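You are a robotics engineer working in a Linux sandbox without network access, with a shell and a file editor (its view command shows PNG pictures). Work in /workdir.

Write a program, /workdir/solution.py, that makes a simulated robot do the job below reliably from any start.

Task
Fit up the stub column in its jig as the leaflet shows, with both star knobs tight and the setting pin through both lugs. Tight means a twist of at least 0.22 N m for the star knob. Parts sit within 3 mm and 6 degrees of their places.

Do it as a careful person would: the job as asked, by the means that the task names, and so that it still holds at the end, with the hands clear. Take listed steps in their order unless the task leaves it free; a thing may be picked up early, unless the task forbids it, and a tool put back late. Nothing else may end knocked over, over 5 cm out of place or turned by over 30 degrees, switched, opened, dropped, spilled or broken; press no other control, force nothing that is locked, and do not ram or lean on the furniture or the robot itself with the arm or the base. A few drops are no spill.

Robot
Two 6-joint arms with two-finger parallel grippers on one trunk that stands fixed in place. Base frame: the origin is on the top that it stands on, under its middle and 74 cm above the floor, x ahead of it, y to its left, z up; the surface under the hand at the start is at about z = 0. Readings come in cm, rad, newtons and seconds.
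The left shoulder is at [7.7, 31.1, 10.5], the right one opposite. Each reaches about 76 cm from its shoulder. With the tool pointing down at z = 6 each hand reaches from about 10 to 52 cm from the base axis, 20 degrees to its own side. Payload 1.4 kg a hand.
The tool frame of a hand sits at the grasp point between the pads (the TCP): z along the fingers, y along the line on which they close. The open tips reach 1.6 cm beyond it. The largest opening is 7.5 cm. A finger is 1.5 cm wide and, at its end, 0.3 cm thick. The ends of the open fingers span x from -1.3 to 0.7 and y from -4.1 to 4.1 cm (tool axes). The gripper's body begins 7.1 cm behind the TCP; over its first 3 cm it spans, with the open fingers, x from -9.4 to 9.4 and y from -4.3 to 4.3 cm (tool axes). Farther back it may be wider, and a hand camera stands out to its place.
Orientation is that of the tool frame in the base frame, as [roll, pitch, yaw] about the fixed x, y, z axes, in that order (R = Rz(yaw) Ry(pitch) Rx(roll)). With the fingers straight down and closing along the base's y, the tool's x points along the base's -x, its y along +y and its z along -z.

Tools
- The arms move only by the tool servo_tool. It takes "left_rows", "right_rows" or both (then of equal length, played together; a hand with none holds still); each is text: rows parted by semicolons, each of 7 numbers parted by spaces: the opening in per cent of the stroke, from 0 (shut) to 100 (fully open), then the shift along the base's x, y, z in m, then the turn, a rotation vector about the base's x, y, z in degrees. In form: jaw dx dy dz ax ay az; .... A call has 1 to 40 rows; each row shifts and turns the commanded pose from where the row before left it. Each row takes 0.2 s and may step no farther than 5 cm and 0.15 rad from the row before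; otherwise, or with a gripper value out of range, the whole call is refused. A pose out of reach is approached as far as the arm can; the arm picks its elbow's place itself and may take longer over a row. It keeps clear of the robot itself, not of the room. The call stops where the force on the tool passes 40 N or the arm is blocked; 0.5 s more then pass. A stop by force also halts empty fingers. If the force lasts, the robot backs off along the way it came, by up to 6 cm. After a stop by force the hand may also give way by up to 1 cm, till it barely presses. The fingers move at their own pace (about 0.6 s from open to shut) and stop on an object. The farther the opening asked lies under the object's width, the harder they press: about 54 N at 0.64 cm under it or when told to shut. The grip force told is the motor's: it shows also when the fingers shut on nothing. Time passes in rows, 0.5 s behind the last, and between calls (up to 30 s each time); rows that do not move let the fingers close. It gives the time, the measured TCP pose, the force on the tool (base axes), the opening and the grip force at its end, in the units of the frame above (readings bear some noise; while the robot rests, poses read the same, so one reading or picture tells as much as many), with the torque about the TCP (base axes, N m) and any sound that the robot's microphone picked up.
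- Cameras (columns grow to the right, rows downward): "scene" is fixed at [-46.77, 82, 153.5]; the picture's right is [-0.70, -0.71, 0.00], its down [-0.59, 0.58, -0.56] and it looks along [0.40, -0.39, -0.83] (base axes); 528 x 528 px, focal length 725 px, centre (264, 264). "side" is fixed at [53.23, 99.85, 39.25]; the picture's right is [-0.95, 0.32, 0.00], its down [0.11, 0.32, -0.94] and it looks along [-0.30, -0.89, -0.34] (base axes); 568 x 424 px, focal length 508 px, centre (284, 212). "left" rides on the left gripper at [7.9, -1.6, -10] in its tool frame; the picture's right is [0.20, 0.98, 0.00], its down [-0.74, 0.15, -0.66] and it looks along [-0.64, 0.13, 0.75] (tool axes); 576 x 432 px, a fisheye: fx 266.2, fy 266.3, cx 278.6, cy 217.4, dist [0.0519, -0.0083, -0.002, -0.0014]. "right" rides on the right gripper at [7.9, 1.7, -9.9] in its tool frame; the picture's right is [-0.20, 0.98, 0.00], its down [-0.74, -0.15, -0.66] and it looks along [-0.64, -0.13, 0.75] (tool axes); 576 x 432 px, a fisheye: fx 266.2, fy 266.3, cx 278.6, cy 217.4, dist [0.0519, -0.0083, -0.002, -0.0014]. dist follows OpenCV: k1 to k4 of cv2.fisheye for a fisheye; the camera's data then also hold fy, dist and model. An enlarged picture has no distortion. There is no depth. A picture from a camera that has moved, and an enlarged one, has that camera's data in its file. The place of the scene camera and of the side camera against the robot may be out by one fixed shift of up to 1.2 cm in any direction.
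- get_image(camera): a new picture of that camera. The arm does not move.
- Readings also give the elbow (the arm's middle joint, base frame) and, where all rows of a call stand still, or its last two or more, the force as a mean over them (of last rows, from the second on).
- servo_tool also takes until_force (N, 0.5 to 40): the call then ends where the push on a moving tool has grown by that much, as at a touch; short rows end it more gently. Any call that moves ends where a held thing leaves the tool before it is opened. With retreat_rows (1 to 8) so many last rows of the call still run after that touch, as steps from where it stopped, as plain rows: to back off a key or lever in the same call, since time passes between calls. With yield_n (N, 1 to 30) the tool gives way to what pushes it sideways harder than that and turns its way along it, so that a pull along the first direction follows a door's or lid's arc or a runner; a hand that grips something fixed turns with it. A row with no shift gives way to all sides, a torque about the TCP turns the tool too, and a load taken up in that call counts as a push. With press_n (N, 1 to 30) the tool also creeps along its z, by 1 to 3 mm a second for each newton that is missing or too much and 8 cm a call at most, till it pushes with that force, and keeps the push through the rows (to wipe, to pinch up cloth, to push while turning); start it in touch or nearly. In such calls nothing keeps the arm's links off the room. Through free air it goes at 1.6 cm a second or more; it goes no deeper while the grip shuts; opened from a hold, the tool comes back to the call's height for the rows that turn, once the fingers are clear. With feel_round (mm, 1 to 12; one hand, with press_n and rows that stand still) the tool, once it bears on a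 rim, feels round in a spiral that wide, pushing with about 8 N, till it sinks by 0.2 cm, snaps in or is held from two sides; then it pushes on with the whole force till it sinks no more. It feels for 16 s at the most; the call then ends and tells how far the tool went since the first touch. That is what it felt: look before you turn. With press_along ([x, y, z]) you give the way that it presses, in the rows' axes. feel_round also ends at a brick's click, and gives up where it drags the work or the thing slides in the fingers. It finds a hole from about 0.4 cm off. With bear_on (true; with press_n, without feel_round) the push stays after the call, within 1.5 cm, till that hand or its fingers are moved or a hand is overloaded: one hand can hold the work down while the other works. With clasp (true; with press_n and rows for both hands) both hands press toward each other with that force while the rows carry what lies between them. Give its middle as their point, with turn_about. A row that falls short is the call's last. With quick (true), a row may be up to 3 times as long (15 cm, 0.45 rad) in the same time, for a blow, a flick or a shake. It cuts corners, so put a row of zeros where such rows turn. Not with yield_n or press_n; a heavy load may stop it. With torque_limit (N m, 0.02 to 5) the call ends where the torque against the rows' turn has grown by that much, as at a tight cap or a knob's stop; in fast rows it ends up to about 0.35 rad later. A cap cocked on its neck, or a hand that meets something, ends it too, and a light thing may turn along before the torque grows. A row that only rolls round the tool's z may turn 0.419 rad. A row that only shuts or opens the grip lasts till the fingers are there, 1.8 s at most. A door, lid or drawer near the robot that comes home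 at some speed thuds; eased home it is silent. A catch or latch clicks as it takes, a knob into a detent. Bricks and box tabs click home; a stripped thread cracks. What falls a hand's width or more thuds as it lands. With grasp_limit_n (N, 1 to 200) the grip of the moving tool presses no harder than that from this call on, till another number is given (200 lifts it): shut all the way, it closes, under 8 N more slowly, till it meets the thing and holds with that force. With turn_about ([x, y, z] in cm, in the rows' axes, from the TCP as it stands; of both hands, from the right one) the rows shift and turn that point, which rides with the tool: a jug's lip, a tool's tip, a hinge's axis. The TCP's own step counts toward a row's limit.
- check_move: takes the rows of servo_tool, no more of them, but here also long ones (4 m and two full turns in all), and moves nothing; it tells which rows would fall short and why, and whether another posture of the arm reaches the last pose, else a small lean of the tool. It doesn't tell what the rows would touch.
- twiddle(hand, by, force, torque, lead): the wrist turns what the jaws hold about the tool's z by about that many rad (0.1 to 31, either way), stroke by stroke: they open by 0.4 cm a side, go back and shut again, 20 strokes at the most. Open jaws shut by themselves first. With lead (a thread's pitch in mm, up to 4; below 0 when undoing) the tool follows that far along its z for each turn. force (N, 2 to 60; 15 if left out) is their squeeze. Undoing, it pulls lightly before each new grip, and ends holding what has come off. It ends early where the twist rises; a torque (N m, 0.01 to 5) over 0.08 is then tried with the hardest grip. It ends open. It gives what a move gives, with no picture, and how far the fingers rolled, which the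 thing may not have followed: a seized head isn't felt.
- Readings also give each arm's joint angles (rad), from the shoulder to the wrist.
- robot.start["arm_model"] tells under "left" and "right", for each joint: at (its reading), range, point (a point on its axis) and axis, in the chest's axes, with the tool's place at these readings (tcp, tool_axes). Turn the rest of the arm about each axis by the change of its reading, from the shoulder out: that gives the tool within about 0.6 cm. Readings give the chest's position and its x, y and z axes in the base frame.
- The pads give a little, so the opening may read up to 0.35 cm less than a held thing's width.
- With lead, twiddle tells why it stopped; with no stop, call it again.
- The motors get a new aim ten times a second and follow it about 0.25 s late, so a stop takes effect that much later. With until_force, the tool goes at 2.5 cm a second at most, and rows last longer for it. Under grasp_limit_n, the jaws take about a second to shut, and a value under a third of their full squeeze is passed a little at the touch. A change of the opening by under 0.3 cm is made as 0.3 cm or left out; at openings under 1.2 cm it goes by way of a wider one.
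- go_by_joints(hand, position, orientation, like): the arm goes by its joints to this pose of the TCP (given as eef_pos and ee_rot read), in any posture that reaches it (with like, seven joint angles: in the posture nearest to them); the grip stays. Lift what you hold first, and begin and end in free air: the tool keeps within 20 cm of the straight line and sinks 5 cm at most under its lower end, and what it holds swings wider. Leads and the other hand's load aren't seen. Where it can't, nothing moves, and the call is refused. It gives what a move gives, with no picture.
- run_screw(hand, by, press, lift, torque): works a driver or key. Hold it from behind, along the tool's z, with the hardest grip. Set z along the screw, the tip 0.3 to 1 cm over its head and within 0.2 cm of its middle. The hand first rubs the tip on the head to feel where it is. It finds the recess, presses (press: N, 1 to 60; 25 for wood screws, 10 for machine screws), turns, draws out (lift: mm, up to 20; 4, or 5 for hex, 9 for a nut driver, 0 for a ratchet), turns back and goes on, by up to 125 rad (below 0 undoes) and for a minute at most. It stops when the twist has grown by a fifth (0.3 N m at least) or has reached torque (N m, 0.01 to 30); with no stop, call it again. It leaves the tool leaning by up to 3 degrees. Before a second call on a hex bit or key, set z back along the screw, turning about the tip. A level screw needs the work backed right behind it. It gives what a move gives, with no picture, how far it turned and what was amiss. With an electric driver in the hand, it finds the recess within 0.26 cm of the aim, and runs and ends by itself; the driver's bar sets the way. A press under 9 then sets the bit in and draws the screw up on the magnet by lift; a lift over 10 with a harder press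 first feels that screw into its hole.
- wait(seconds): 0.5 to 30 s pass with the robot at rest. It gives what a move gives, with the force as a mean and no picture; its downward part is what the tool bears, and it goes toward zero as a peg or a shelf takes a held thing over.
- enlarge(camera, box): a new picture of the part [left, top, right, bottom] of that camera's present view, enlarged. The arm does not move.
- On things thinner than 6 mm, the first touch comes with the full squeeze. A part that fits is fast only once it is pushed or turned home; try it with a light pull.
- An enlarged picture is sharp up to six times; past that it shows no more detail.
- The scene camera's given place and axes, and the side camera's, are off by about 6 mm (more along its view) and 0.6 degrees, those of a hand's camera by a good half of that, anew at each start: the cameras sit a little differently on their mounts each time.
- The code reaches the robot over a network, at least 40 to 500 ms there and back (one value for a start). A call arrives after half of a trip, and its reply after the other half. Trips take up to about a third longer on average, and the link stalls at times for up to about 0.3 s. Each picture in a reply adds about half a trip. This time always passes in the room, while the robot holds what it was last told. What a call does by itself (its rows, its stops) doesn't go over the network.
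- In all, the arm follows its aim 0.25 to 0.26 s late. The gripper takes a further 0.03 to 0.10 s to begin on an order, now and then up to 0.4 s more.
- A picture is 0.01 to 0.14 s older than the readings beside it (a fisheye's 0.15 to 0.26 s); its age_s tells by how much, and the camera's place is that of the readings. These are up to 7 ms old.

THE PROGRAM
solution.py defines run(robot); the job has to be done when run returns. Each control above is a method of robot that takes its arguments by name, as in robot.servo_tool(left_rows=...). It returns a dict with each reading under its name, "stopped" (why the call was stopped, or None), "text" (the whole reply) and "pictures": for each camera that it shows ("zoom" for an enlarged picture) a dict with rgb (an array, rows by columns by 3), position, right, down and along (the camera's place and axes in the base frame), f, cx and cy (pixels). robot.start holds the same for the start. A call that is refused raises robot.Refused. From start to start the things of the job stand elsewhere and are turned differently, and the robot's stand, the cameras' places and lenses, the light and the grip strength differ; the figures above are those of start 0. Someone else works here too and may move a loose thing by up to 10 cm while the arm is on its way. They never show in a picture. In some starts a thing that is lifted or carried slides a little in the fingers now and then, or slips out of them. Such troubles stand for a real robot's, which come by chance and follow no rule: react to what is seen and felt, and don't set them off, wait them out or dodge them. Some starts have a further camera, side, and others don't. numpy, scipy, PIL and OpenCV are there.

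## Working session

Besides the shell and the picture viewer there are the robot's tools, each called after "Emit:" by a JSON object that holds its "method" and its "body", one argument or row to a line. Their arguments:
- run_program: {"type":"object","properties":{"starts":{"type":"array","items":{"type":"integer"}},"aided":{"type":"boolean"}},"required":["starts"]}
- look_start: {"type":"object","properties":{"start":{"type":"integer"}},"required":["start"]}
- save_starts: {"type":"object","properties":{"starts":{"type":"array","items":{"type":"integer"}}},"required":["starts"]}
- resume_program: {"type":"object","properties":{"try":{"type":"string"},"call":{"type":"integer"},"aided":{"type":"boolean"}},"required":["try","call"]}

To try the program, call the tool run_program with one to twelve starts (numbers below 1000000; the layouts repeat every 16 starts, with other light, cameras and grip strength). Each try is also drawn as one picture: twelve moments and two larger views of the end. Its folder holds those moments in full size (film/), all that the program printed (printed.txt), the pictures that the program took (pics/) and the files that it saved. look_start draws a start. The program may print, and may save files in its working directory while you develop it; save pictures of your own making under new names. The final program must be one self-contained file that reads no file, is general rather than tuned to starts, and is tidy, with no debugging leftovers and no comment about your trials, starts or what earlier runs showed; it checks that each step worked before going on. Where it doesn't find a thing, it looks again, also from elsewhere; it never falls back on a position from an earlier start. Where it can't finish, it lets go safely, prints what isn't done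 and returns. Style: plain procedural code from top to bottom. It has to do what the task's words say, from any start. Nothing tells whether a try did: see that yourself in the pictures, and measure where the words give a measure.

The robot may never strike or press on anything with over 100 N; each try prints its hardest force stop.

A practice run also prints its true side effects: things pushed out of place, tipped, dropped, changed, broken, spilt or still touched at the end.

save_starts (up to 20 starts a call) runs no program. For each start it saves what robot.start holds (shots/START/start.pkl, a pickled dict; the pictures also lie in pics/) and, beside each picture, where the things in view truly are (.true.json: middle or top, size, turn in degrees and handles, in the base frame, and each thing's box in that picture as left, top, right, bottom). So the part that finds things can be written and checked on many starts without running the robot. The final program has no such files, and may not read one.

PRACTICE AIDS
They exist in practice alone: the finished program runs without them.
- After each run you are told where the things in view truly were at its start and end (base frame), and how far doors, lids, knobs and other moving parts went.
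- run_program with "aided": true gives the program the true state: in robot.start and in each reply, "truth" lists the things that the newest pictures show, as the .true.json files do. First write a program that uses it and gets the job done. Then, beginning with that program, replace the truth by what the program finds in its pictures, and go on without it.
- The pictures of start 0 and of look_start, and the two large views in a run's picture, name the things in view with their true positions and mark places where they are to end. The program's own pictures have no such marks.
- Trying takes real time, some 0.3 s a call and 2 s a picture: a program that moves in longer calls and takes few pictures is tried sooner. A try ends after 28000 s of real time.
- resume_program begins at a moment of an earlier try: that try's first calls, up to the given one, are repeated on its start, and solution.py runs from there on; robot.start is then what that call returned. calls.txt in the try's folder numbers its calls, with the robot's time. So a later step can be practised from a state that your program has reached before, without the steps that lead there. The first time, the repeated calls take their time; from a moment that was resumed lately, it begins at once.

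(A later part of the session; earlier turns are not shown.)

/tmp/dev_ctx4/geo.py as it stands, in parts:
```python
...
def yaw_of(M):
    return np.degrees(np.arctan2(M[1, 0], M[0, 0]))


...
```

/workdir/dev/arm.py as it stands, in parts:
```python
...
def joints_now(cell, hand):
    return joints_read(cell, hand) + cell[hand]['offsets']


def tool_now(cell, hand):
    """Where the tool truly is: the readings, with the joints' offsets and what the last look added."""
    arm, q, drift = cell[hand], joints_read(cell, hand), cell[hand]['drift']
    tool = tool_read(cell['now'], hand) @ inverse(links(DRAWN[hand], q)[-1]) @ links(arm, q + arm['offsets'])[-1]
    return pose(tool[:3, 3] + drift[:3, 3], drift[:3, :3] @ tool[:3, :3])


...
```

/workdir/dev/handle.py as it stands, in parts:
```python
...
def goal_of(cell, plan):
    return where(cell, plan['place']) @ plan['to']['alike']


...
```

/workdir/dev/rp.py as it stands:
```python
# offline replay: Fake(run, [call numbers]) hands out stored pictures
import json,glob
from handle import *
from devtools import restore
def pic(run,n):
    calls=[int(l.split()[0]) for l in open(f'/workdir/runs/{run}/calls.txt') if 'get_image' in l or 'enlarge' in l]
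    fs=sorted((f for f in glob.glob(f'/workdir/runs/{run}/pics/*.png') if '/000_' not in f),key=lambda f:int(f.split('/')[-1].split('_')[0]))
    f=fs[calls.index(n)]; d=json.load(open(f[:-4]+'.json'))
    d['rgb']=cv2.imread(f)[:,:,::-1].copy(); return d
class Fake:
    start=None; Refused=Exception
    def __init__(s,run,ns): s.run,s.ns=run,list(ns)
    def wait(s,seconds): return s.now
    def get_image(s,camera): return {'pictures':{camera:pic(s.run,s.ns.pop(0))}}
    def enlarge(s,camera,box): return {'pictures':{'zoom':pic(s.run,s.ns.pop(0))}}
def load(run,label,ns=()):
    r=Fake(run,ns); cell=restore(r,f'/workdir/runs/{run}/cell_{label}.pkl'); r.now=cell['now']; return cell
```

```bash
cd /workdir; for d in runs/032_* runs/033_*; do echo == $d; grep  "^  thread\|^PICK knob\|IN PLACE knob" $d/log.txt | cut -c1-120; done; dev/S 033_start142:64 68 69 w68 w69 71
```

```text
== runs/032_start115
PICK knob 1 left lean 0 cost 3.22 t 351.1
  thread [-0.19  0.03  0.84  0.    0.01 -2.08] 0.06
IN PLACE knob 1 0.78 [-0.04 -0.01 -0.1  -0.14  0.57  1.05]
PICK knob 2 left lean 12 cost 7.12 t 724.1
  thread [-0.23 -0.03  0.81 -0.   -0.   -2.09] 0.05
IN PLACE knob 2 0.72 [-0.01 -0.03 -0.13  0.05  0.41  0.53]
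== runs/032_start116
PICK knob 2 left lean 0 cost 3.43 t 298.6
  thread [-0.09  0.14  0.92 -0.01  0.   -2.08] 0.06
IN PLACE knob 2 0.76 [-0.02 -0.01 -0.11 -0.08  0.96  0.94]
PICK knob 1 left lean 24 cost 7.89 t 701.7
  thread [-0.13 -0.34  1.9  -0.02 -0.   -2.09] 0.86
  thread [-0.23  0.15  0.92 -0.02  0.02 -2.1 ] 0.16
IN PLACE knob 1 0.62 [-0.06 -0.01 -0.07 -0.19  0.39 -0.62]
== runs/032_start118
PICK knob 1 left lean 12 cost 5.72 t 475.5
  thread [-0.28  0.02  0.86 -0.02  0.   -2.08] 0.05
IN PLACE knob 1 0.7 [-0.02  0.01 -0.13 -0.18  0.55  1.07]
PICK knob 2 right lean 0 cost 3.16 t 923.1
  thread [-0.15  0.12  0.9  -0.01  0.01 -2.09] 0.11
IN PLACE knob 2 0.76 [-0.03  0.04 -0.04  0.09  0.51  0.41]
== runs/032_start119
PICK knob 1 left lean 0 cost 2.88 t 1083.7
  thread [-0.2   0.08  0.86 -0.02 -0.   -2.08] 0.09
IN PLACE knob 1 0.74 [-0.03 -0.01 -0.1   0.01  1.25  0.92]
PICK knob 2 left lean 12 cost 5.47 t 1478.2
  thread [-0.17  0.07  0.87 -0.01  0.01 -2.1 ] 0.09
IN PLACE knob 2 0.75 [ 0.01 -0.01 -0.14 -0.01  0.34  0.04]
== runs/032_start123
PICK knob 2 left lean 0 cost 3.12 t 285.3
PICK knob 2 left lean 24 cost 7.35 t 299.4
  thread [-0.3  -0.25  1.69 -0.   -0.   -2.09] 0.59
  thread [-0.21 -0.23  1.81 -0.02  0.   -2.1 ] 0.71
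  thread [-0.02  0.01  0.93 -0.01 -0.   -2.09] 0.13
IN PLACE knob 2 0.67 [-0.    0.   -0.11 -0.13  0.13  0.8 ]
PICK knob 1 left lean 12 cost 5.16 t 704.1
PICK knob 1 left lean -14 cost 6.56 t 725.2
  thread [ 0.02 -0.15  0.9   0.   -0.   -2.08] 0.11
IN PLACE knob 1 0.75 [-0.04 -0.02 -0.09  0.13  1.14  1.06]
== runs/032_start124
PICK knob 1 left lean 0 cost 3.25 t 324.0
  thread [-0.14  0.14  0.94  0.01  0.01 -2.08] 0.09
IN PLACE knob 1 0.78 [-0.03  0.03 -0.08 -0.35  0.66  1.08]
PICK knob 2 right lean 0 cost 3.18 t 683.7
  thread [-0.16  0.08  0.89 -0.02  0.01 -2.08] 0.11
IN PLACE knob 2 0.77 [-0.03  0.02 -0.07  0.22  0.71  0.74]
== runs/033_start128
== runs/033_start129
PICK knob 2 right lean 24 cost 7.46 t 494.1
IN PLACE knob 2 0.65 [ 0.22 -0.14  0.    0.    0.   -0.17]
PICK knob 2 left lean 0 cost 3.64 t 557.8
  thread [-0.19  0.03  0.86 -0.01 -0.   -2.09] 0.08
IN PLACE knob 2 0.73 [-0.03 -0.01 -0.07 -0.23  1.3   0.25]
PICK knob 1 right lean 0 cost 3.35 t 966.5
  thread [-0.18  0.14  0.9   0.    0.01 -2.09] 0.06
IN PLACE knob 1 0.77 [-0.06  0.02 -0.1   0.13  0.5   0.35]
== runs/033_start130
PICK knob 2 left lean 0 cost 3.2 t 813.9
  thread [-0.12  0.15  0.86 -0.    0.02 -2.09] 0.07
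IN PLACE knob 2 0.76 [-0.04 -0.02 -0.09 -0.25  0.66  0.42]
PICK knob 1 right lean 44 cost 9.22 t 1203.0
IN PLACE knob 1 0.71 [ 0.19 -0.15  0.    0.    0.   -0.04]
PICK knob 1 left lean 0 cost 3.12 t 1280.1
  thread [-0.2  -0.03  0.86 -0.01 -0.01 -2.08] 0.05
IN PLACE knob 1 0.75 [-0.05  0.   -0.05  0.04  0.54  0.98]
== runs/033_start131
PICK knob 1 left lean 0 cost 2.9 t 493.1
  thread [-0.15  0.07  0.86 -0.    0.03 -2.09] 0.07
IN PLACE knob 1 0.75 [-0.06  0.   -0.03 -0.34  0.58  0.67]
PICK knob 2 left lean 24 cost 7.6 t 900.8
  thread [-0.15 -0.07  0.89 -0.01 -0.   -2.11] 0.06
IN PLACE knob 2 0.68 [-0.03  0.01 -0.1  -0.    0.25 -0.57]
== runs/033_start136
PICK knob 1 left lean 12 cost 5.28 t 363.6
  thread [-0.18  0.16  1.67 -0.01  0.01 -2.09] 0.57
  thread [-0.21  0.    0.87 -0.02  0.01 -2.08] 0.06
IN PLACE knob 1 0.75 [-0.04  0.01 -0.09 -0.2   0.48  0.68]
PICK knob 2 right lean 0 cost 5.34 t 830.0
  thread [-0.23  0.03  0.9  -0.01  0.01 -2.08] 0.14
IN PLACE knob 2 0.78 [-0.02  0.03 -0.08  0.12  0.72  0.56]
== runs/033_start137
PICK knob 1 left lean 0 cost 3.2 t 417.0
  thread [-0.11  0.12  0.92  0.01  0.01 -2.08] 0.08
IN PLACE knob 1 0.76 [-0.05  0.   -0.05 -0.13  0.59  1.26]
PICK knob 2 right lean 0 cost 4.82 t 907.7
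  thread [-0.19 -0.07  1.93 -0.02 -0.01 -2.08] 0.92
  thread [-0.18  0.06  0.89 -0.01  0.01 -2.09] 0.07
IN PLACE knob 2 0.75 [-0.04  0.02 -0.09  0.04  0.6   0.25]
== runs/033_start139
PICK knob 1 left lean 0 cost 3.18 t 421.1
  thread [-0.18  0.04  0.91 -0.02  0.02 -2.08] 0.13
IN PLACE knob 1 0.78 [-0.03  0.04 -0.09 -0.02  0.93  1.11]
PICK knob 2 left lean 12 cost 5.46 t 831.6
PICK knob 2 left lean -14 cost 6.78 t 860.4
  thread [-0.12 -0.07  0.94 -0.01  0.   -2.09] 0.11
IN PLACE knob 2 0.78 [-0.05  0.   -0.07 -0.09  0.45 -0.1 ]
== runs/033_start142
PICK knob 1 left lean 12 cost 6.19 t 407.8
  thread [-0.02  0.12  0.85  0.    0.03 -2.08] 0.03
IN PLACE knob 1 0.75 [-0.04  0.01 -0.09 -0.13  0.44  0.31]
PICK knob 2 right lean 24 cost 8.82 t 898.8
  thread [-0.47 -0.05  1.53 -0.01  0.   -2.1 ] 0.34
IN PLACE knob 2 0.14 [0. 0. 0. 0. 0. 0.]
IN PLACE knob 2 0.16 [0. 0. 0. 0. 0. 0.]
```

View /tmp/a.png

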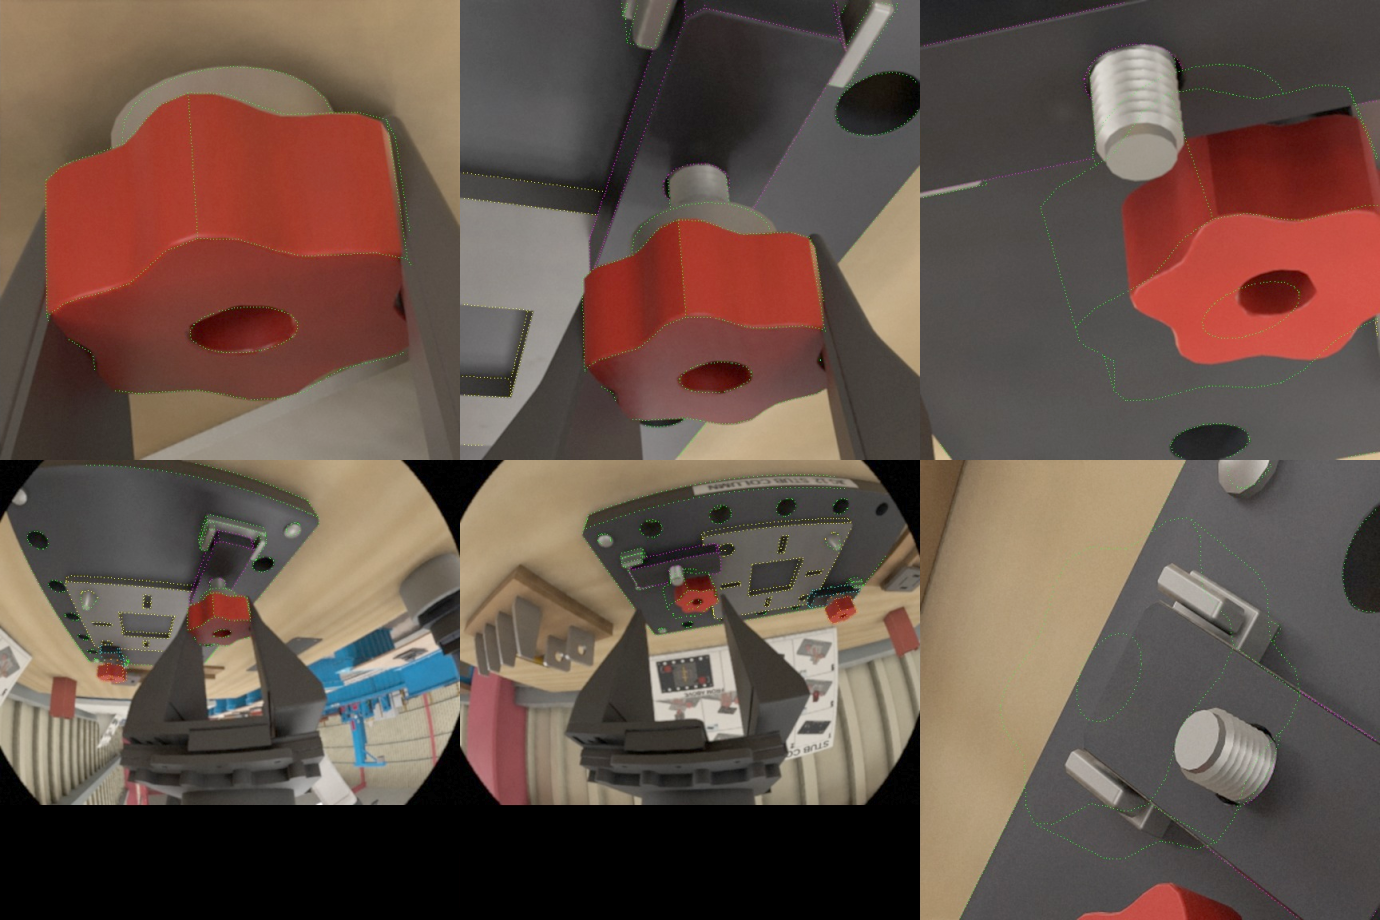

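```bash
cd /workdir; awk '/^PICK gusset 3/{f=1} f' runs/033_start131/log.txt | grep -v "swings\|^  File\|^     " | head -100 | cut -c1-170
```

```text
PICK gusset 3 right lean 45 cost 2.12 t 1850.5
look 150 gusset 3 holr=0.62/540 gus3=0.74/293 hand [-0.02 -0.   -0.08  0.09 -0.09  0.05]
   moved gusset 3 [-0.01  0.01  0.   -0.01  0.16 -0.12] 0.0
  miss 2.09 0.49
look 151 gusset 3 holr=0.66/502 gus3=0.74/302 hand [-0.02  0.01 -0.01  0.08 -0.03  0.02]
   moved gusset 3 [ 0.01 -0.01  0.    0.02  0.04 -0.12] 0.0
  miss 0.16 0.22
  miss 4.21 0.22
look 152 gusset 3 holr=0.66/475 gus3=0.78/321 hand [ 0.03 -0.03  0.07 -0.14  0.01 -0.03]
   moved gusset 3 [ 0.   -0.    0.    0.01 -0.1  -0.07] 0.0
  miss 0.17 0.15
  shut 0.55
look 153 gusset 3 holr=0.69/456 gus3=0.72/229 hand [-0.01  0.    0.    0.13  0.06  0.02]
   moved gusset 3 [ 0.01  0.07  0.01 -0.06 -0.01  0.17] 0.0
  gripped [ 0.11  0.01  0.    0.19 -0.15 -0.14]
AGAIN gusset 3 gusset 3 0.52 0.63
look 154 gusset 3 gus3=0.63/100 hand [0. 0. 0. 0. 0. 0.]
   moved gusset 3 [ -0.31   0.13   0.9    0.53 -13.34  -5.84] 0.0
SLID gusset 3 [-1.46 -0.11  0.26  4.49 13.34  3.76]
look 155 sole jigg=0.80/99 sole=0.70/127 gus3=0.52/31 hand [-0.26 -0.21  0.24 -0.43 -0.72  0.04]
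   moved sole [-0.01  0.02  0.   -0.11  0.05 -0.  ] 0.0
   moved gusset 3 [ 0.01  0.03 -0.    0.43 -0.06 -0.02] 0.0
== checkpoint carried gusset 3 call 1025 time 1904.4
   held up [-0.3   0.19 -2.19 -0.03 -0.01 -0.  ]
AGAIN gusset 3 gusset 3 0.58 0.67
look 156 sole jigg=0.76/107 sole=0.75/344 gus3=0.67/98 hand [ 0.25 -0.2   0.14  0.17  0.09 -0.18]
   moved sole [-0.01 -0.01  0.    0.02 -0.04  0.09] 0.0
   moved gusset 3 [ 0.28 -0.07 -0.68 -0.96 -2.5   0.23] 0.0
SLID gusset 3 [ 0.62  0.02  0.2  -0.6   2.5   0.56]
  lined 2.14 1.89 [ 0.47  0.35  2.9  -5.85  2.62  0.26]
   held up [-0.47  0.26 -1.73 -0.03 -0.03  0.  ]
AGAIN gusset 3 gusset 3 0.64 0.68
look 157 sole jigg=0.74/100 sole=0.70/336 gus3=0.68/111 hand [-0.01 -0.04  0.03  0.13  0.14  0.18]
   moved sole [-0.01  0.02 -0.   -0.    0.01 -0.02] 0.0
   moved gusset 3 [ 0.41  0.03 -0.45  0.2  -1.54 -0.57] 0.0
SLID gusset 3 [ 0.52  0.03 -0.07  0.5   1.56  0.22]
  lined 1.74 1.91 [ 0.58  0.32  2.43 -5.87  3.19 -0.24]
   held up [-0.41  0.35 -1.34 -0.02 -0.03  0.01]
look 158 sole jigg=0.74/102 sole=0.70/340 gus3=0.68/113 hand [-0.   -0.05 -0.   -0.1   0.01 -0.03]
   moved sole [ 0.    0.   -0.    0.01 -0.03 -0.  ] 0.0
   moved gusset 3 [ 0.02  0.03 -0.06  0.45 -0.   -0.24] 0.0
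  lined 1.57 1.87 [ 0.34  0.3   2.34 -5.25  4.2  -0.58]
   held up [-0.33  0.31 -1.23 -0.01 -0.02  0.01]
AGAIN gusset 3 gusset 3 0.66 0.66
look 159 sole jigg=0.73/103 sole=0.72/343 gus3=0.66/109 hand [ 0.06 -0.    0.02  0.05 -0.06 -0.04]
   moved sole [ 0.01  0.01 -0.    0.08 -0.05 -0.04] 0.0
   moved gusset 3 [ 0.01  0.    0.05  0.07 -0.37  0.23] 0.0
  lined 1.56 1.48 [ 0.24  0.29  2.36 -5.3   3.61 -0.24]
  seat 0 [ 0.04  0.24  2.31 -3.46  2.81 -0.17] [-2.7, -18.0, 15.5]
look 160 sole jigg=0.71/92 sole=0.72/314 gus3=0.66/108 hand [-0.01  0.04  0.03  0.01  0.07 -0.09]
   moved sole [ 0.   -0.02  0.    0.01  0.06  0.17] 0.0
   moved gusset 3 [-0.01 -0.01  0.01 -0.27  0.23  0.21] 0.0
  seat seen [-0.14  0.13  2.33 -2.75  2.75 -0.5 ]
   held up [ 0.51 -1.55 -0.91 -0.06  0.06 -0.04]
AGAIN gusset 3 gusset 3 0.34 0.81
look 161 sole jigg=0.58/72 sole=0.76/346 gus3=0.81/207 hand [-0.04  0.02  0.   -0.03 -0.09  0.19]
   moved sole [-0.04  0.01 -0.   -0.09 -0.03 -0.2 ] 0.0
   moved gusset 3 [  2.48   0.13  -1.06   0.47 -13.65   5.91] 0.0
SLID gusset 3 [ 1.6   0.04 -0.93 -5.92 13.72 -2.27]
  lined 0.49 14.75 [-0.03  0.46  0.69 11.09 -6.79  8.36]
   held up [-1.04 -0.37 -0.3  -0.    0.05  0.02]
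look 162 sole jigg=0.48/45 sole=0.81/344 gus3=0.66/222 hand [-0.04 -0.01  0.05 -0.   -0.04 -0.04]
   moved sole [ 0.   -0.    0.01 -0.06  0.11  0.21] 0.0
   moved gusset 3 [ 0.16  0.09  0.04  0.82 -1.04  0.5 ] 0.0
  lined 1.52 5.16 [-0.24  1.51  1.23  8.51  0.55 -0.69]
   held up [-1.11 -0.03 -0.74 -0.01  0.05  0.02]
AGAIN gusset 3 gusset 3 0.6 0.73
look 163 sole jigg=0.80/33 sole=0.82/340 gus3=0.73/216 hand [ 0.02 -0.03  0.04 -0.06 -0.09  0.03]
   moved sole [ 0.01 -0.02 -0.   -0.04 -0.05 -0.24] 0.0
   moved gusset 3 [ 0.41 -0.04  0.12 -0.22 -3.53 -0.44] 0.0
SLID gusset 3 [-0.06  0.01 -0.18  0.06  4.56 -0.64]
  lined 1.89 4.76 [ 0.27  1.65  1.84  7.14  0.   -2.06]
   held up [-1.12  0.43 -1.27 -0.01  0.02  0.02]
look 164 sole jigg=0.76/35 sole=0.84/314 gus3=0.74/207 hand [ 0.04  0.    0.03  0.06 -0.06 -0.11]
   moved sole [ 0.   -0.    0.    0.04 -0.    0.  ] 0.0
   moved gusset 3 [ 0.02 -0.   -0.   -0.02  0.03 -0.03] 0.0
  lined 2.19 2.4 [ 0.41  1.59  2.38  5.87  3.25 -1.59]
  seat 1 [ 0.3   1.51  2.01  2.44  1.45 -0.18] [-4.2, -13.6, 19.5]
look 165 sole jigg=0.84/44 sole=0.85/317 gus3=0.76/208 hand [ 0.01 -0.01  0.05  0.17  0.05  0.2 ]
   moved sole [-0.    0.01 -0.    0.02 -0.02  0.05] 0.0
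   moved gusset 3 [-0.02  0.01  0.01  0.03  0.04  0.1 ] 0.0
  seat seen [0.29 1.52 2.03 1.27 1.79 0.17]
   held up [-1.48  0.56 -1.42 -0.03  0.02  0.02]
look 166 sole jigg=0.75/43 sole=0.85/270 gus3=0.72/196 hand [ 0.15 -0.01 -0.01 -0.09 -0.24 -0.46]
   moved sole [ 0.01 -0.    0.   -0.02  0.01 -0.07] 0.0
   moved gusset 3 [-0.02  0.    0.01 -0.04  0.17 -0.01] 0.0
  lined 2.65 2.85 [ 0.45  1.9   2.53 -2.6   5.22 -1.02]
   held up [-1.56  0.51 -1.4  -0.03  0.02  0.02]
look 167 sole jigg=0.76/44 sole=0.85/273 gus3=0.71/200 hand [ 0.04 -0.02 -0.01  0.06 -0.02 -0.  ]
   moved sole [ 0.   -0.   -0.    0.01 -0.   -0.01] 0.0
   moved gusset 3 [ 0.02  0.   -0.    0.03 -0.15  0.04] 0.0
  lined 2.62 2.36 [ 0.46  1.91  2.48 -2.89  4.81 -0.92]
   held up [-1.6   0.51 -1.32 -0.02  0.01  0.02]
look 168 sole jigg=0.77/44 sole=0.85/275 gus3=0.71/200 hand [ 0.07 -0.02  0.03  0.01  0.02 -0.08]
   moved sole [-0.    0.    0.   -0.01  0.02  0.04] 0.0
   moved gusset 3 [ 0.01 -0.   -0.   -0.03  0.03  0.04] 0.0
  lined 2.62 2.26 [ 0.46  1.94  2.43 -3.08  4.63 -1.17]
STOP right stopped in row 4 (right hand): the force on the tool passed its limit at 42 N (the readings are from after the stop); the commanded pose is now the measured on
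AGAIN right sole 0.31 0.85
look 169 sole jigg=0.45/46 sole=0.85/210 gus3=0.71/197 hand [-0.29  0.02 -0.38 -0.22  0.83  0.39]
```

```bash
cd /workdir; sed -n '240,256p;355,420p' runs/033_start139/log.txt | grep -v "swings" | cut -c1-200
```

```text
  torque 0.4 162.44
  torque 0.57 159.87
== checkpoint knob 1 call 417 time 831.6
PICK knob 2 left lean 12 cost 5.46 t 831.6
look 56 knob 2 kno2=0.70/531 hand [-0.09  0.1  -0.27  0.97 -0.07 -0.  ]
   moved knob 2 [ 1.06 -1.13  0.    0.    0.    0.05] 0.73
TROUBLE the knob 2 cannot be taken that way None 
== checkpoint trouble 1 call 424 time 845.2
STOP left stopped in row 5 (left hand): the force on the tool passed its limit at 40 N (the readings are from after the stop); the commanded pose is now the measured one [5.3, -6.6, 3.1] [40.42, -13.0
look 57 knob 2 kno2=0.91/58 hand [ 0.06 -0.04 -0.17 -0.01  0.24 -0.04]
   moved knob 2 [-0.67  0.43  0.    0.    0.   -0.13] 0.47
look 58 knob 2 kno2=0.78/306 hand [-0.01 -0.03 -0.04  1.13 -0.19 -0.01]
   moved knob 2 [0.01 0.1  0.   0.   0.   0.08] 0.0
PICK knob 2 left lean -14 cost 6.78 t 860.4
look 59 knob 2 kno2=0.76/499 hand [-0.05 -0.02 -0.17  1.79 -0.42 -0.  ]
   moved knob 2 [0.52 0.25 0.   0.   0.   0.34] 0.47
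look 86 post post=0.64/693 hand [ 0.   -0.01  0.05 -0.01  0.02 -0.  ]
   moved post [ 0.02  0.02  0.    0.    0.   -0.  ] 0.0
  miss 0.19 0.43
  miss 6.66 0.43
   held up [-0.   -0.14  0.81 -0.   -0.02  0.  ]
post tabs [0.8  0.21]
look 87 post post=0.65/564 hand [-0.   -0.04 -0.12 -0.13  0.07 -0.01]
   moved post [0.12 0.08 0.   0.   0.   0.23] 0.0
  miss 0.16 0.3
  shut 4.99
post tabs [0.79 0.04]
look 88 post post=0.67/576 hand [-0.01  0.01  0.01 -0.08 -0.09 -0.  ]
   moved post [ 0.02 -0.06  0.    0.    0.    0.03] 0.0
  gripped [-0.08  0.01 -0.01 -0.01 -0.   -0.11]
   held up [ 0.25  0.12  1.08  0.02 -0.03  0.  ]
AGAIN post post 0.64 0.63
look 89 post post=0.64/545 hand [0. 0. 0. 0. 0. 0.]
   moved post [ 0.04  0.01  0.01 -0.06 -0.19  0.17] 0.0
STOP left stopped in row 14 (left hand): the arm was blocked; the commanded pose is now the measured one [-0.7, -0.6, -4.0] [46.83, 68.68, 25.59]
TROUBLE the left arm was stopped on its way stopped in row 14 (left hand): the arm was blocked; the commanded pose is now the measured one ts allow a turn about the tool's z of: [2.094, -1.92]
chest position: [-0.0, -0.01, 10.51]
chest axes: [[1.0, 0.0, -0.0001], [0.0, 1.0, -0.0001], [0.0001, 0.0001, 1.0]]
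stops so far: 2, the hardest at 40 N
stopped in row 14 (left hand): the arm was blocked; the commanded pose is now the measured one
== checkpoint trouble 2 call 661 time 1341.4
look 90 post post=0.69/392 hand [0. 0. 0. 0. 0. 0.]
   moved post [ 0.01 -0.    0.    0.01 -0.18 -0.  ] 0.0
== checkpoint carried post call 667 time 1350.6
look 91 post post=0.72/398 hand [0. 0. 0. 0. 0. 0.]
   moved post [-0.01  0.01 -0.    0.01  0.08  0.18] 0.0
  lined 0.1 0.07 [-0.07 -0.06  0.86  0.01 -0.03  0.06]
  stand 0.6 0.01 [ 0.01 -0.04  0.27  0.02  0.08  0.05]
  stand 0.9 0.3 [ 0.09 -0.06  0.26  0.02 -0.09 -0.12]
  stand 1.2 0.56 [ 0.33  0.01  0.23  0.04 -0.72  0.05]
post tabs [0.7  0.09]
look 92 post post=0.71/687 hand [-0.   -0.01 -0.01  0.29  0.83  0.  ]
   moved post [ 0.    0.12  0.    0.    0.   -0.24] 0.03
IN PLACE post 0.71 [ 0.    0.12  0.    0.    0.   -0.24]
DONE post t 1369.3
PICK post left lean 15 cost 2.99 t 1369.3
post tabs [0.65 0.29]
look 93 post post=0.70/811 hand [ 0.01 -0.01  0.02  0.28  0.82  0.  ]
   moved post [-0.14  0.08  0.    0.    0.   -0.18] -0.06
  miss 2.48 0.61
post tabs [0.72 0.29]
look 94 post post=0.68/847 hand [-0.02  0.01 -0.04 -0.07 -0.    0.  ]
   moved post [ 0.07 -0.05  0.    0.    0.   -0.01] 0.0
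  miss 0.18 1.16
  miss 5.09 1.16
post tabs [0.67 0.15]
look 95 post post=0.67/912 hand [-0.03  0.01  0.01  0.01  0.03  0.  ]
   moved post [ 0.1  -0.06  0.    0.    0.    0.01] 0.0
  miss 0.21 0.17
post tabs [0.62 0.16]
look 96 post post=0.67/910 hand [ 0.01  0.01 -0.02 -0.    0.06  0.01]
   moved post [-0.02 -0.05  0.    0.    0.   -0.1 ] 0.0
  miss 0.15 0.3
  shut 4.99
post tabs [0.61 0.17]
look 97 post post=0.64/912 hand [-0.   -0.02 -0.03  0.04 -0.04 -0.01]
   moved post [0.   0.07 0.   0.   0.   0.16] 0.0
  gripped [ 0.09 -0.   -0.09 -0.06 -0.2  -0.21]
AGAIN post post 0.63 0.63
look 98 post post=0.63/892 hand [0. 0. 0. 0. 0. 0.]
```

```bash
cd /workdir; dev/S 033_start131:153 154 w154 w155 156 w156
```

```text
(no output)
```

View /tmp/a.png

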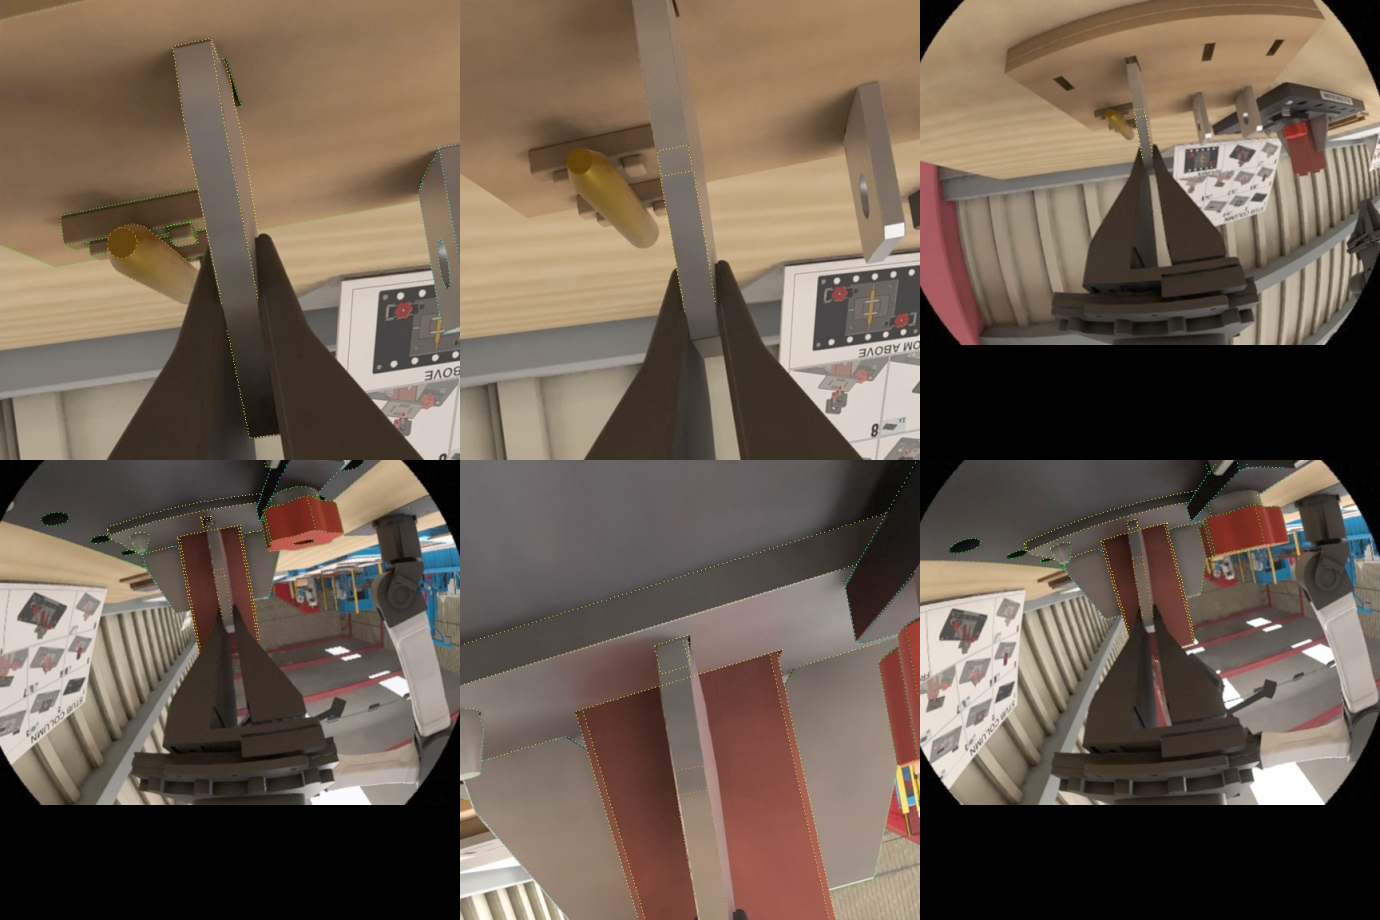

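```bash
cd /workdir; for d in runs/028_* runs/032_* runs/033_*; do grep -B2 "^SLID" $d/log.txt | grep -v "^--\|^SLID\|^AGAIN" | awk -v d=${d#*start} '/^look/{l=$2" "$3$4" "$5" "$6} /moved/{if ($0 !~ /moved (jig|rest|holder)/) print d, l, $0}' | cut -c1-150; done | head -70
```

```text
124     moved sole [-0.01 -0.01 -0.   -0.12  0.06 -0.05]
124     moved post [-0.38 -0.   -0.55 -0.04  1.42  0.02]
124     moved sole [-0.   -0.   -0.   -0.01  0.05  0.01]
124     moved gusset 3 [-0.04 -0.02 -0.61  0.62 -0.76 -0.12]
124     moved head [ 0.02 -0.03  0.02  0.07  0.27  0.21]
124     moved lug 2 [-0.06 -0.02 -0.22 -0.59 -0.66  0.4 ]
128 39 solesole=0.82/878 hand [0.    moved sole [ 0.04  0.    0.01 -0.13 -3.22  0.3 ] 0.0
128 61 solesole=0.80/739 hand [0.    moved sole [ 0.03 -0.    0.07 -0.96 -6.63  0.19] 0.0
128 66 solesole=0.78/769 hand [0.    moved sole [-0.04 -0.   -0.05  0.53  7.23 -0.07] 0.0
129     moved strap 2 [ 0.09 -0.06 -0.38 -1.51 -1.65  0.26] 0.0
129 180 gusset3 gus3=0.81/234 hand    moved gusset 3 [-0.28  0.01 -0.6  -0.02 10.25  0.03] 0.0
130     moved strap 1 [ 0.1   0.04 -0.16  1.33 -0.92 -0.26] 0.0
130     moved strap 1 [-0.09 -0.01  0.12  0.34  1.01  0.68] 0.0
131     moved strap 2 [ 0.21  0.02 -0.22  0.31 -1.28 -0.3 ] 0.0
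131     moved sole [-0.   -0.01 -0.   -0.15  0.02 -0.27] 0.0
131     moved post [-0.01  0.2  -0.4   0.78 -0.11  1.09] 0.0
131 129 gusset1 gus1=0.75/228 hand    moved gusset 1 [ 0.07  0.03 -0.47  0.44 -0.83 -0.48] 0.0
131 154 gusset3 gus3=0.63/100 hand    moved gusset 3 [ -0.31   0.13   0.9    0.53 -13.34  -5.84] 0.0
131 154 gusset3 gus3=0.63/100 hand    moved sole [-0.01 -0.01  0.    0.02 -0.04  0.09] 0.0
131 154 gusset3 gus3=0.63/100 hand    moved gusset 3 [ 0.28 -0.07 -0.68 -0.96 -2.5   0.23] 0.0
131 154 gusset3 gus3=0.63/100 hand    moved sole [-0.01  0.02 -0.   -0.    0.01 -0.02] 0.0
131 154 gusset3 gus3=0.63/100 hand    moved gusset 3 [ 0.41  0.03 -0.45  0.2  -1.54 -0.57] 0.0
131 154 gusset3 gus3=0.63/100 hand    moved sole [-0.04  0.01 -0.   -0.09 -0.03 -0.2 ] 0.0
131 154 gusset3 gus3=0.63/100 hand    moved gusset 3 [  2.48   0.13  -1.06   0.47 -13.65   5.91] 0.0
131 154 gusset3 gus3=0.63/100 hand    moved sole [ 0.01 -0.02 -0.   -0.04 -0.05 -0.24] 0.0
131 154 gusset3 gus3=0.63/100 hand    moved gusset 3 [ 0.41 -0.04  0.12 -0.22 -3.53 -0.44] 0.0
137 114 gusset1 gus1=0.60/82 hand    moved gusset 1 [-1.61  0.27  0.05  2.83 12.07  1.66] 0.0
137 115 gusset1 gus1=0.85/219 hand    moved gusset 1 [  1.32  -0.3    0.11  -2.69 -11.74  -1.84] 0.0
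```

```bash
cd /workdir; sed -n '545,720p' runs/033_start129/log.txt | grep -v "swings\|moved\|^look\|checkpoint" | cut -c1-130; sed -n '955,985p' runs/033_start130/log.txt | grep -v "swings\|moved\|^look" | cut -c1-130
```

```text
  lined 0.56 1.79 [-0.45  0.32  0.91 -2.3   2.56  0.45]
   held up [-0.6  -0.57  0.03  0.    0.04 -0.01]
  lined 0.59 1.18 [-0.44  0.36  0.89 -2.87  3.05  0.42]
   held up [-0.67 -0.55  0.05 -0.01  0.04 -0.01]
  lined 0.6 1.52 [-0.42  0.39  0.86 -2.52  3.28  0.35]
   held up [-0.71 -0.5   0.08 -0.01  0.04 -0.01]
  lined 0.65 1.51 [-0.43  0.43  0.87 -2.65  3.61  0.42]
  seat 2 [-0.44  0.55  0.81  0.79  2.3   0.17] [-2.0, -7.0, 10.4]
  seat seen [-0.48  0.56  0.89  1.05  2.67  0.07]
   held up [-0.82 -0.6  -0.07 -0.    0.03 -0.02]
  lined 0.68 1.68 [-0.48  0.62  0.94  5.55  3.24  0.51]
   held up [-0.83 -0.56 -0.03 -0.01  0.04 -0.02]
  lined 0.66 1.6 [-0.43  0.63  0.86  5.5   3.05  0.46]
  lined 0.23 0.4 [-0.21 -0.09  0.85  4.03  3.33 -0.34]
  lined 0.1 0.37 [-0.02  0.17  0.91  3.86  2.71 -0.29]
  seat 3 [-0.35  0.45  0.89  1.82  1.64  0.4 ] [-1.9, -2.0, 3.8]
  seat seen [-0.46  0.57  0.91  1.05  2.37  0.78]
   held up [-0.72 -0.16 -0.22  0.    0.04 -0.  ]
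  lined 0.25 0.61 [-0.26  0.02  0.76 -3.46  3.08  0.37]
  lined 0.04 0.42 [-0.09 -0.07  0.84 -4.03  2.71 -0.2 ]
  seat 4 [-0.21 -0.07  0.79 -0.76  1.   -0.43] [-0.1, -0.7, 4.2]
  seat seen [-0.38  0.05  0.39 -0.42  2.37 -0.16]
TROUBLE the gusset 4 did not go into its place None 
  lined 0.18 0.17 [-0.13  0.08  1.    0.15  0.03  0.06]
  stand 0.6 0.12 [-0.13  0.07  0.52  0.2   0.09  0.08]
  stand 0.9 0.14 [-0.14  0.07  0.24  0.2   0.09  0.08]
  stand 1.2 0.39 [-0.26  0.2   0.2   0.5   0.41  0.09]
  stand 1.5 0.69 [-0.34  0.29  0.19  0.8   0.68  0.09]
IN PLACE gusset 4 0.82 [ 0.18  0.32  0.    0.    0.   -0.33]
DONE gusset 4 t 1746.0
PICK gusset 4 left lean 7 cost 8.69 t 1746.0
  miss 1.17 0.91
   held up [-0.18  0.05 -0.87  0.01  0.01  0.  ]
  miss 1.26 0.85
  miss 0.06 0.24
  miss 4.67 9.08
  miss 0.18 0.31
  shut 0.52
  gripped [-0.09  0.02 -0.03  0.5   0.02 -0.11]
  lined 0.08 0.06 [-0.07 -0.13  0.95 -4.03  2.94  0.11]
  seat 0 [-0.02  0.01  0.01 -0.52  0.44 -0.16] [0.9, 1.1, 0.0]
  seat seen [-0.01  0.01  0.03 -0.54  0.45 -0.11]
IN PLACE gusset 4 None [0. 0. 0. 0. 0. 0.]
IN PLACE gusset 4 0.74 [ 0.03  0.05 -0.04 -0.21 -0.42 -0.72]
DONE gusset 4 t 1844.7
PICK gusset 3 right lean 38 cost 7.59 t 1844.7
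  miss 2.55 0.56
  miss 0.05 0.25
  miss 4.71 0.25
   held up [-0.19 -0.02 -3.22  0.    0.01  0.  ]
  miss 5.66 0.58
   held up [-0.17  0.   -3.28  0.    0.01  0.  ]
  miss 5.74 0.81
   held up [-0.13 -0.03 -3.31  0.    0.01  0.01]
  miss 5.77 0.89
   held up [-0.2  -0.08 -3.28  0.    0.01  0.01]
TROUBLE the right hand does not get to the gusset 3 None 
AGAIN holder holder 0.49 0.46
AGAIN holder holder 0.55 0.59
PICK gusset 3 right lean 38 cost 10.29 t 1899.2
  miss 2.89 0.86
  miss 0.22 0.18
  miss 4.67 0.18
   held up [ 0.1  -0.01 -3.33 -0.   -0.   -0.  ]
  miss 5.93 0.34
   held up [ 0.11  0.03 -3.4  -0.01 -0.01 -0.  ]
  miss 5.93 0.57
   held up [ 0.06  0.01 -3.24 -0.01 -0.01 -0.01]
  miss 5.68 0.99
   held up [-0.01 -0.05 -3.18 -0.01 -0.01 -0.  ]
TROUBLE the right hand does not get to the gusset 3 None 
AGAIN holder holder 0.51 0.51
  lined 0.2 0.4 [ 0.01 -0.    0.73 -3.66  3.2   0.06]
   held up [ 0.03  0.    0.89  0.01 -0.01  0.01]
  lined 0.61 0.53 [-0.03  0.04  0.3  -4.05  3.32  0.53]
  lined 0.03 0.49 [-0.07 -0.12  0.9  -3.62  3.   -0.2 ]
  seat 0 [ 0.49 -0.24  0.6  -1.01 -1.13 -0.44] [0.5, 1.9, 1.3]
  seat seen [ 0.49 -0.03  0.55 -0.72 -1.68 -0.46]
  lined 0.11 0.43 [-0.03 -0.01  0.85  3.67  3.22 -0.26]
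TROUBLE the right arm falls short None 
== checkpoint trouble 4 call 1491 time 2336.4
AGAIN lug 2 lug 2 0.65 0.55
== checkpoint carried lug 2 call 1495 time 2341.1
  lined 0.1 0.62 [-0.15 -0.13  0.84 -3.79  3.56 -0.05]
```

```bash
cd /workdir; sed -n '172,202p' runs/033_start128/log.txt | grep -v "swings\|moved" | cut -c1-130; cat > /tmp/x.py <<'E'
import sys; sys.path.insert(0,'/workdir/dev')
from rp import *
for run,l in (('033_start128','trouble2'),('033_start130','trouble2')):
    c=load(run,l); p,n=c['plan']
    print(p['hand'],p['grip']['lean'],goal_of(c,p)[:3,3],yaw_of(goal_of(c,p)),tool_now(c,p['hand'])[:3,3], joints_now(c,p['hand']))
    for k,t in c['things'].items():
        if t['parent'] is None: print('  ',k,t['at'][:3,3],round(yaw_of(t['at'])))
E
python /tmp/x.py; dev/S 033_start128:w30 w33 033_start130:w30
```

```text
TROUBLE the sole did not go into its place None 
== checkpoint trouble 1 call 283 time 477.7
look 34 sole sole=0.77/859 hand [0. 0. 0. 0. 0. 0.]
== checkpoint carried sole call 290 time 499.0
   held up [ 0.47 -0.71 -0.31 -0.03 -0.02 -0.  ]
look 35 sole sole=0.77/877 hand [0. 0. 0. 0. 0. 0.]
  lined 0.37 0.82 [ 0.35  0.02  1.03  0.01 -0.81 -0.08]
   held up [ 0.46 -0.67 -0.28 -0.03 -0.02 -0.  ]
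look 36 sole sole=0.78/873 hand [0. 0. 0. 0. 0. 0.]
  lined 0.36 0.74 [ 0.33 -0.    1.04 -0.15 -0.71  0.16]
   held up [ 0.3  -0.72 -0.21 -0.03 -0.01 -0.  ]
look 37 sole sole=0.78/877 hand [0. 0. 0. 0. 0. 0.]
  lined 0.34 0.73 [ 0.32 -0.03  1.01 -0.15 -0.71  0.03]
   held up [ 0.35 -0.67 -0.23 -0.03 -0.01 -0.01]
look 38 sole sole=0.78/877 hand [0. 0. 0. 0. 0. 0.]
  lined 0.34 0.72 [ 0.32  0.    1.01 -0.02 -0.71  0.09]
  stand 0.6 0.57 [ 0.34  0.    0.98 -0.02 -0.71  0.09]
  stand 0.9 0.83 [ 0.36 -0.02  0.94 -0.02 -0.89  0.09]
  stand 1.2 1.1 [ 0.41  0.06  0.92 -0.01 -1.    0.09]
  stand 1.5 1.38 [ 0.42  0.02  0.9  -0.01 -1.29  0.03]
  stand 1.8 1.65 [ 0.44  0.01  0.87 -0.01 -1.29  0.03]
  stand 2.1 1.93 [ 0.46 -0.    0.85 -0.01 -1.4   0.03]
  stand 2.4 2.22 [ 0.46  0.02  0.85 -0.13 -1.4   0.03]
  stand 2.7 2.49 [ 0.46  0.01  0.83 -0.29 -1.41  0.03]
TROUBLE the sole did not meet the bench None 
== checkpoint trouble 2 call 327 time 542.2
left 0 [-4. 53.  0.] 119.99999999999999 [-8.04 50.88  2.26] [ 2.15  0.16  2.08  0.89 -0.02 -0.05]
   left [-8.04 50.88  2.26] -60
   right [ 27.03 -42.02  21.67] 151
   jig [31.95 14.86  0.  ] 0
   rest [34.22 46.59  0.  ] -82
   holder [ 25.36 -11.44   0.  ] 0
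   leaflet [53.45  8.9   0.  ] 11
   strap 1 [14.58 41.88  0.  ] -60
   strap 2 [55.   44.72  0.  ] 65
   knob 1 [ 29.17 -26.49   0.  ] -1
   knob 2 [ 55.25 -16.48   0.  ] -5
   post [11.09 50.2   0.  ] -1
left 0 [-4.  59.4  0. ] 119.99999999999999 [-8.04 57.27  2.55] [ 2.07  0.33  1.84  0.93 -0.02  0.03]
   left [-8.04 57.27  2.55] -60
   right [ 26.48 -41.71  22.61] 151
   jig [32.03 25.06  0.  ] 0
   rest [38.18 50.74  0.  ] -95
   holder [28.51 -5.14  0.  ] -33
   leaflet [55.43 26.48  0.  ] -1
   post [16.6  62.82  0.  ] 57
   strap 1 [ 8.49 49.67  0.  ] -31
   strap 2 [45.36 77.81  0.  ] -50
   knob 1 [58.91 -4.01  0.  ] 12
   knob 2 [48.81 16.84  0.  ] 31
```

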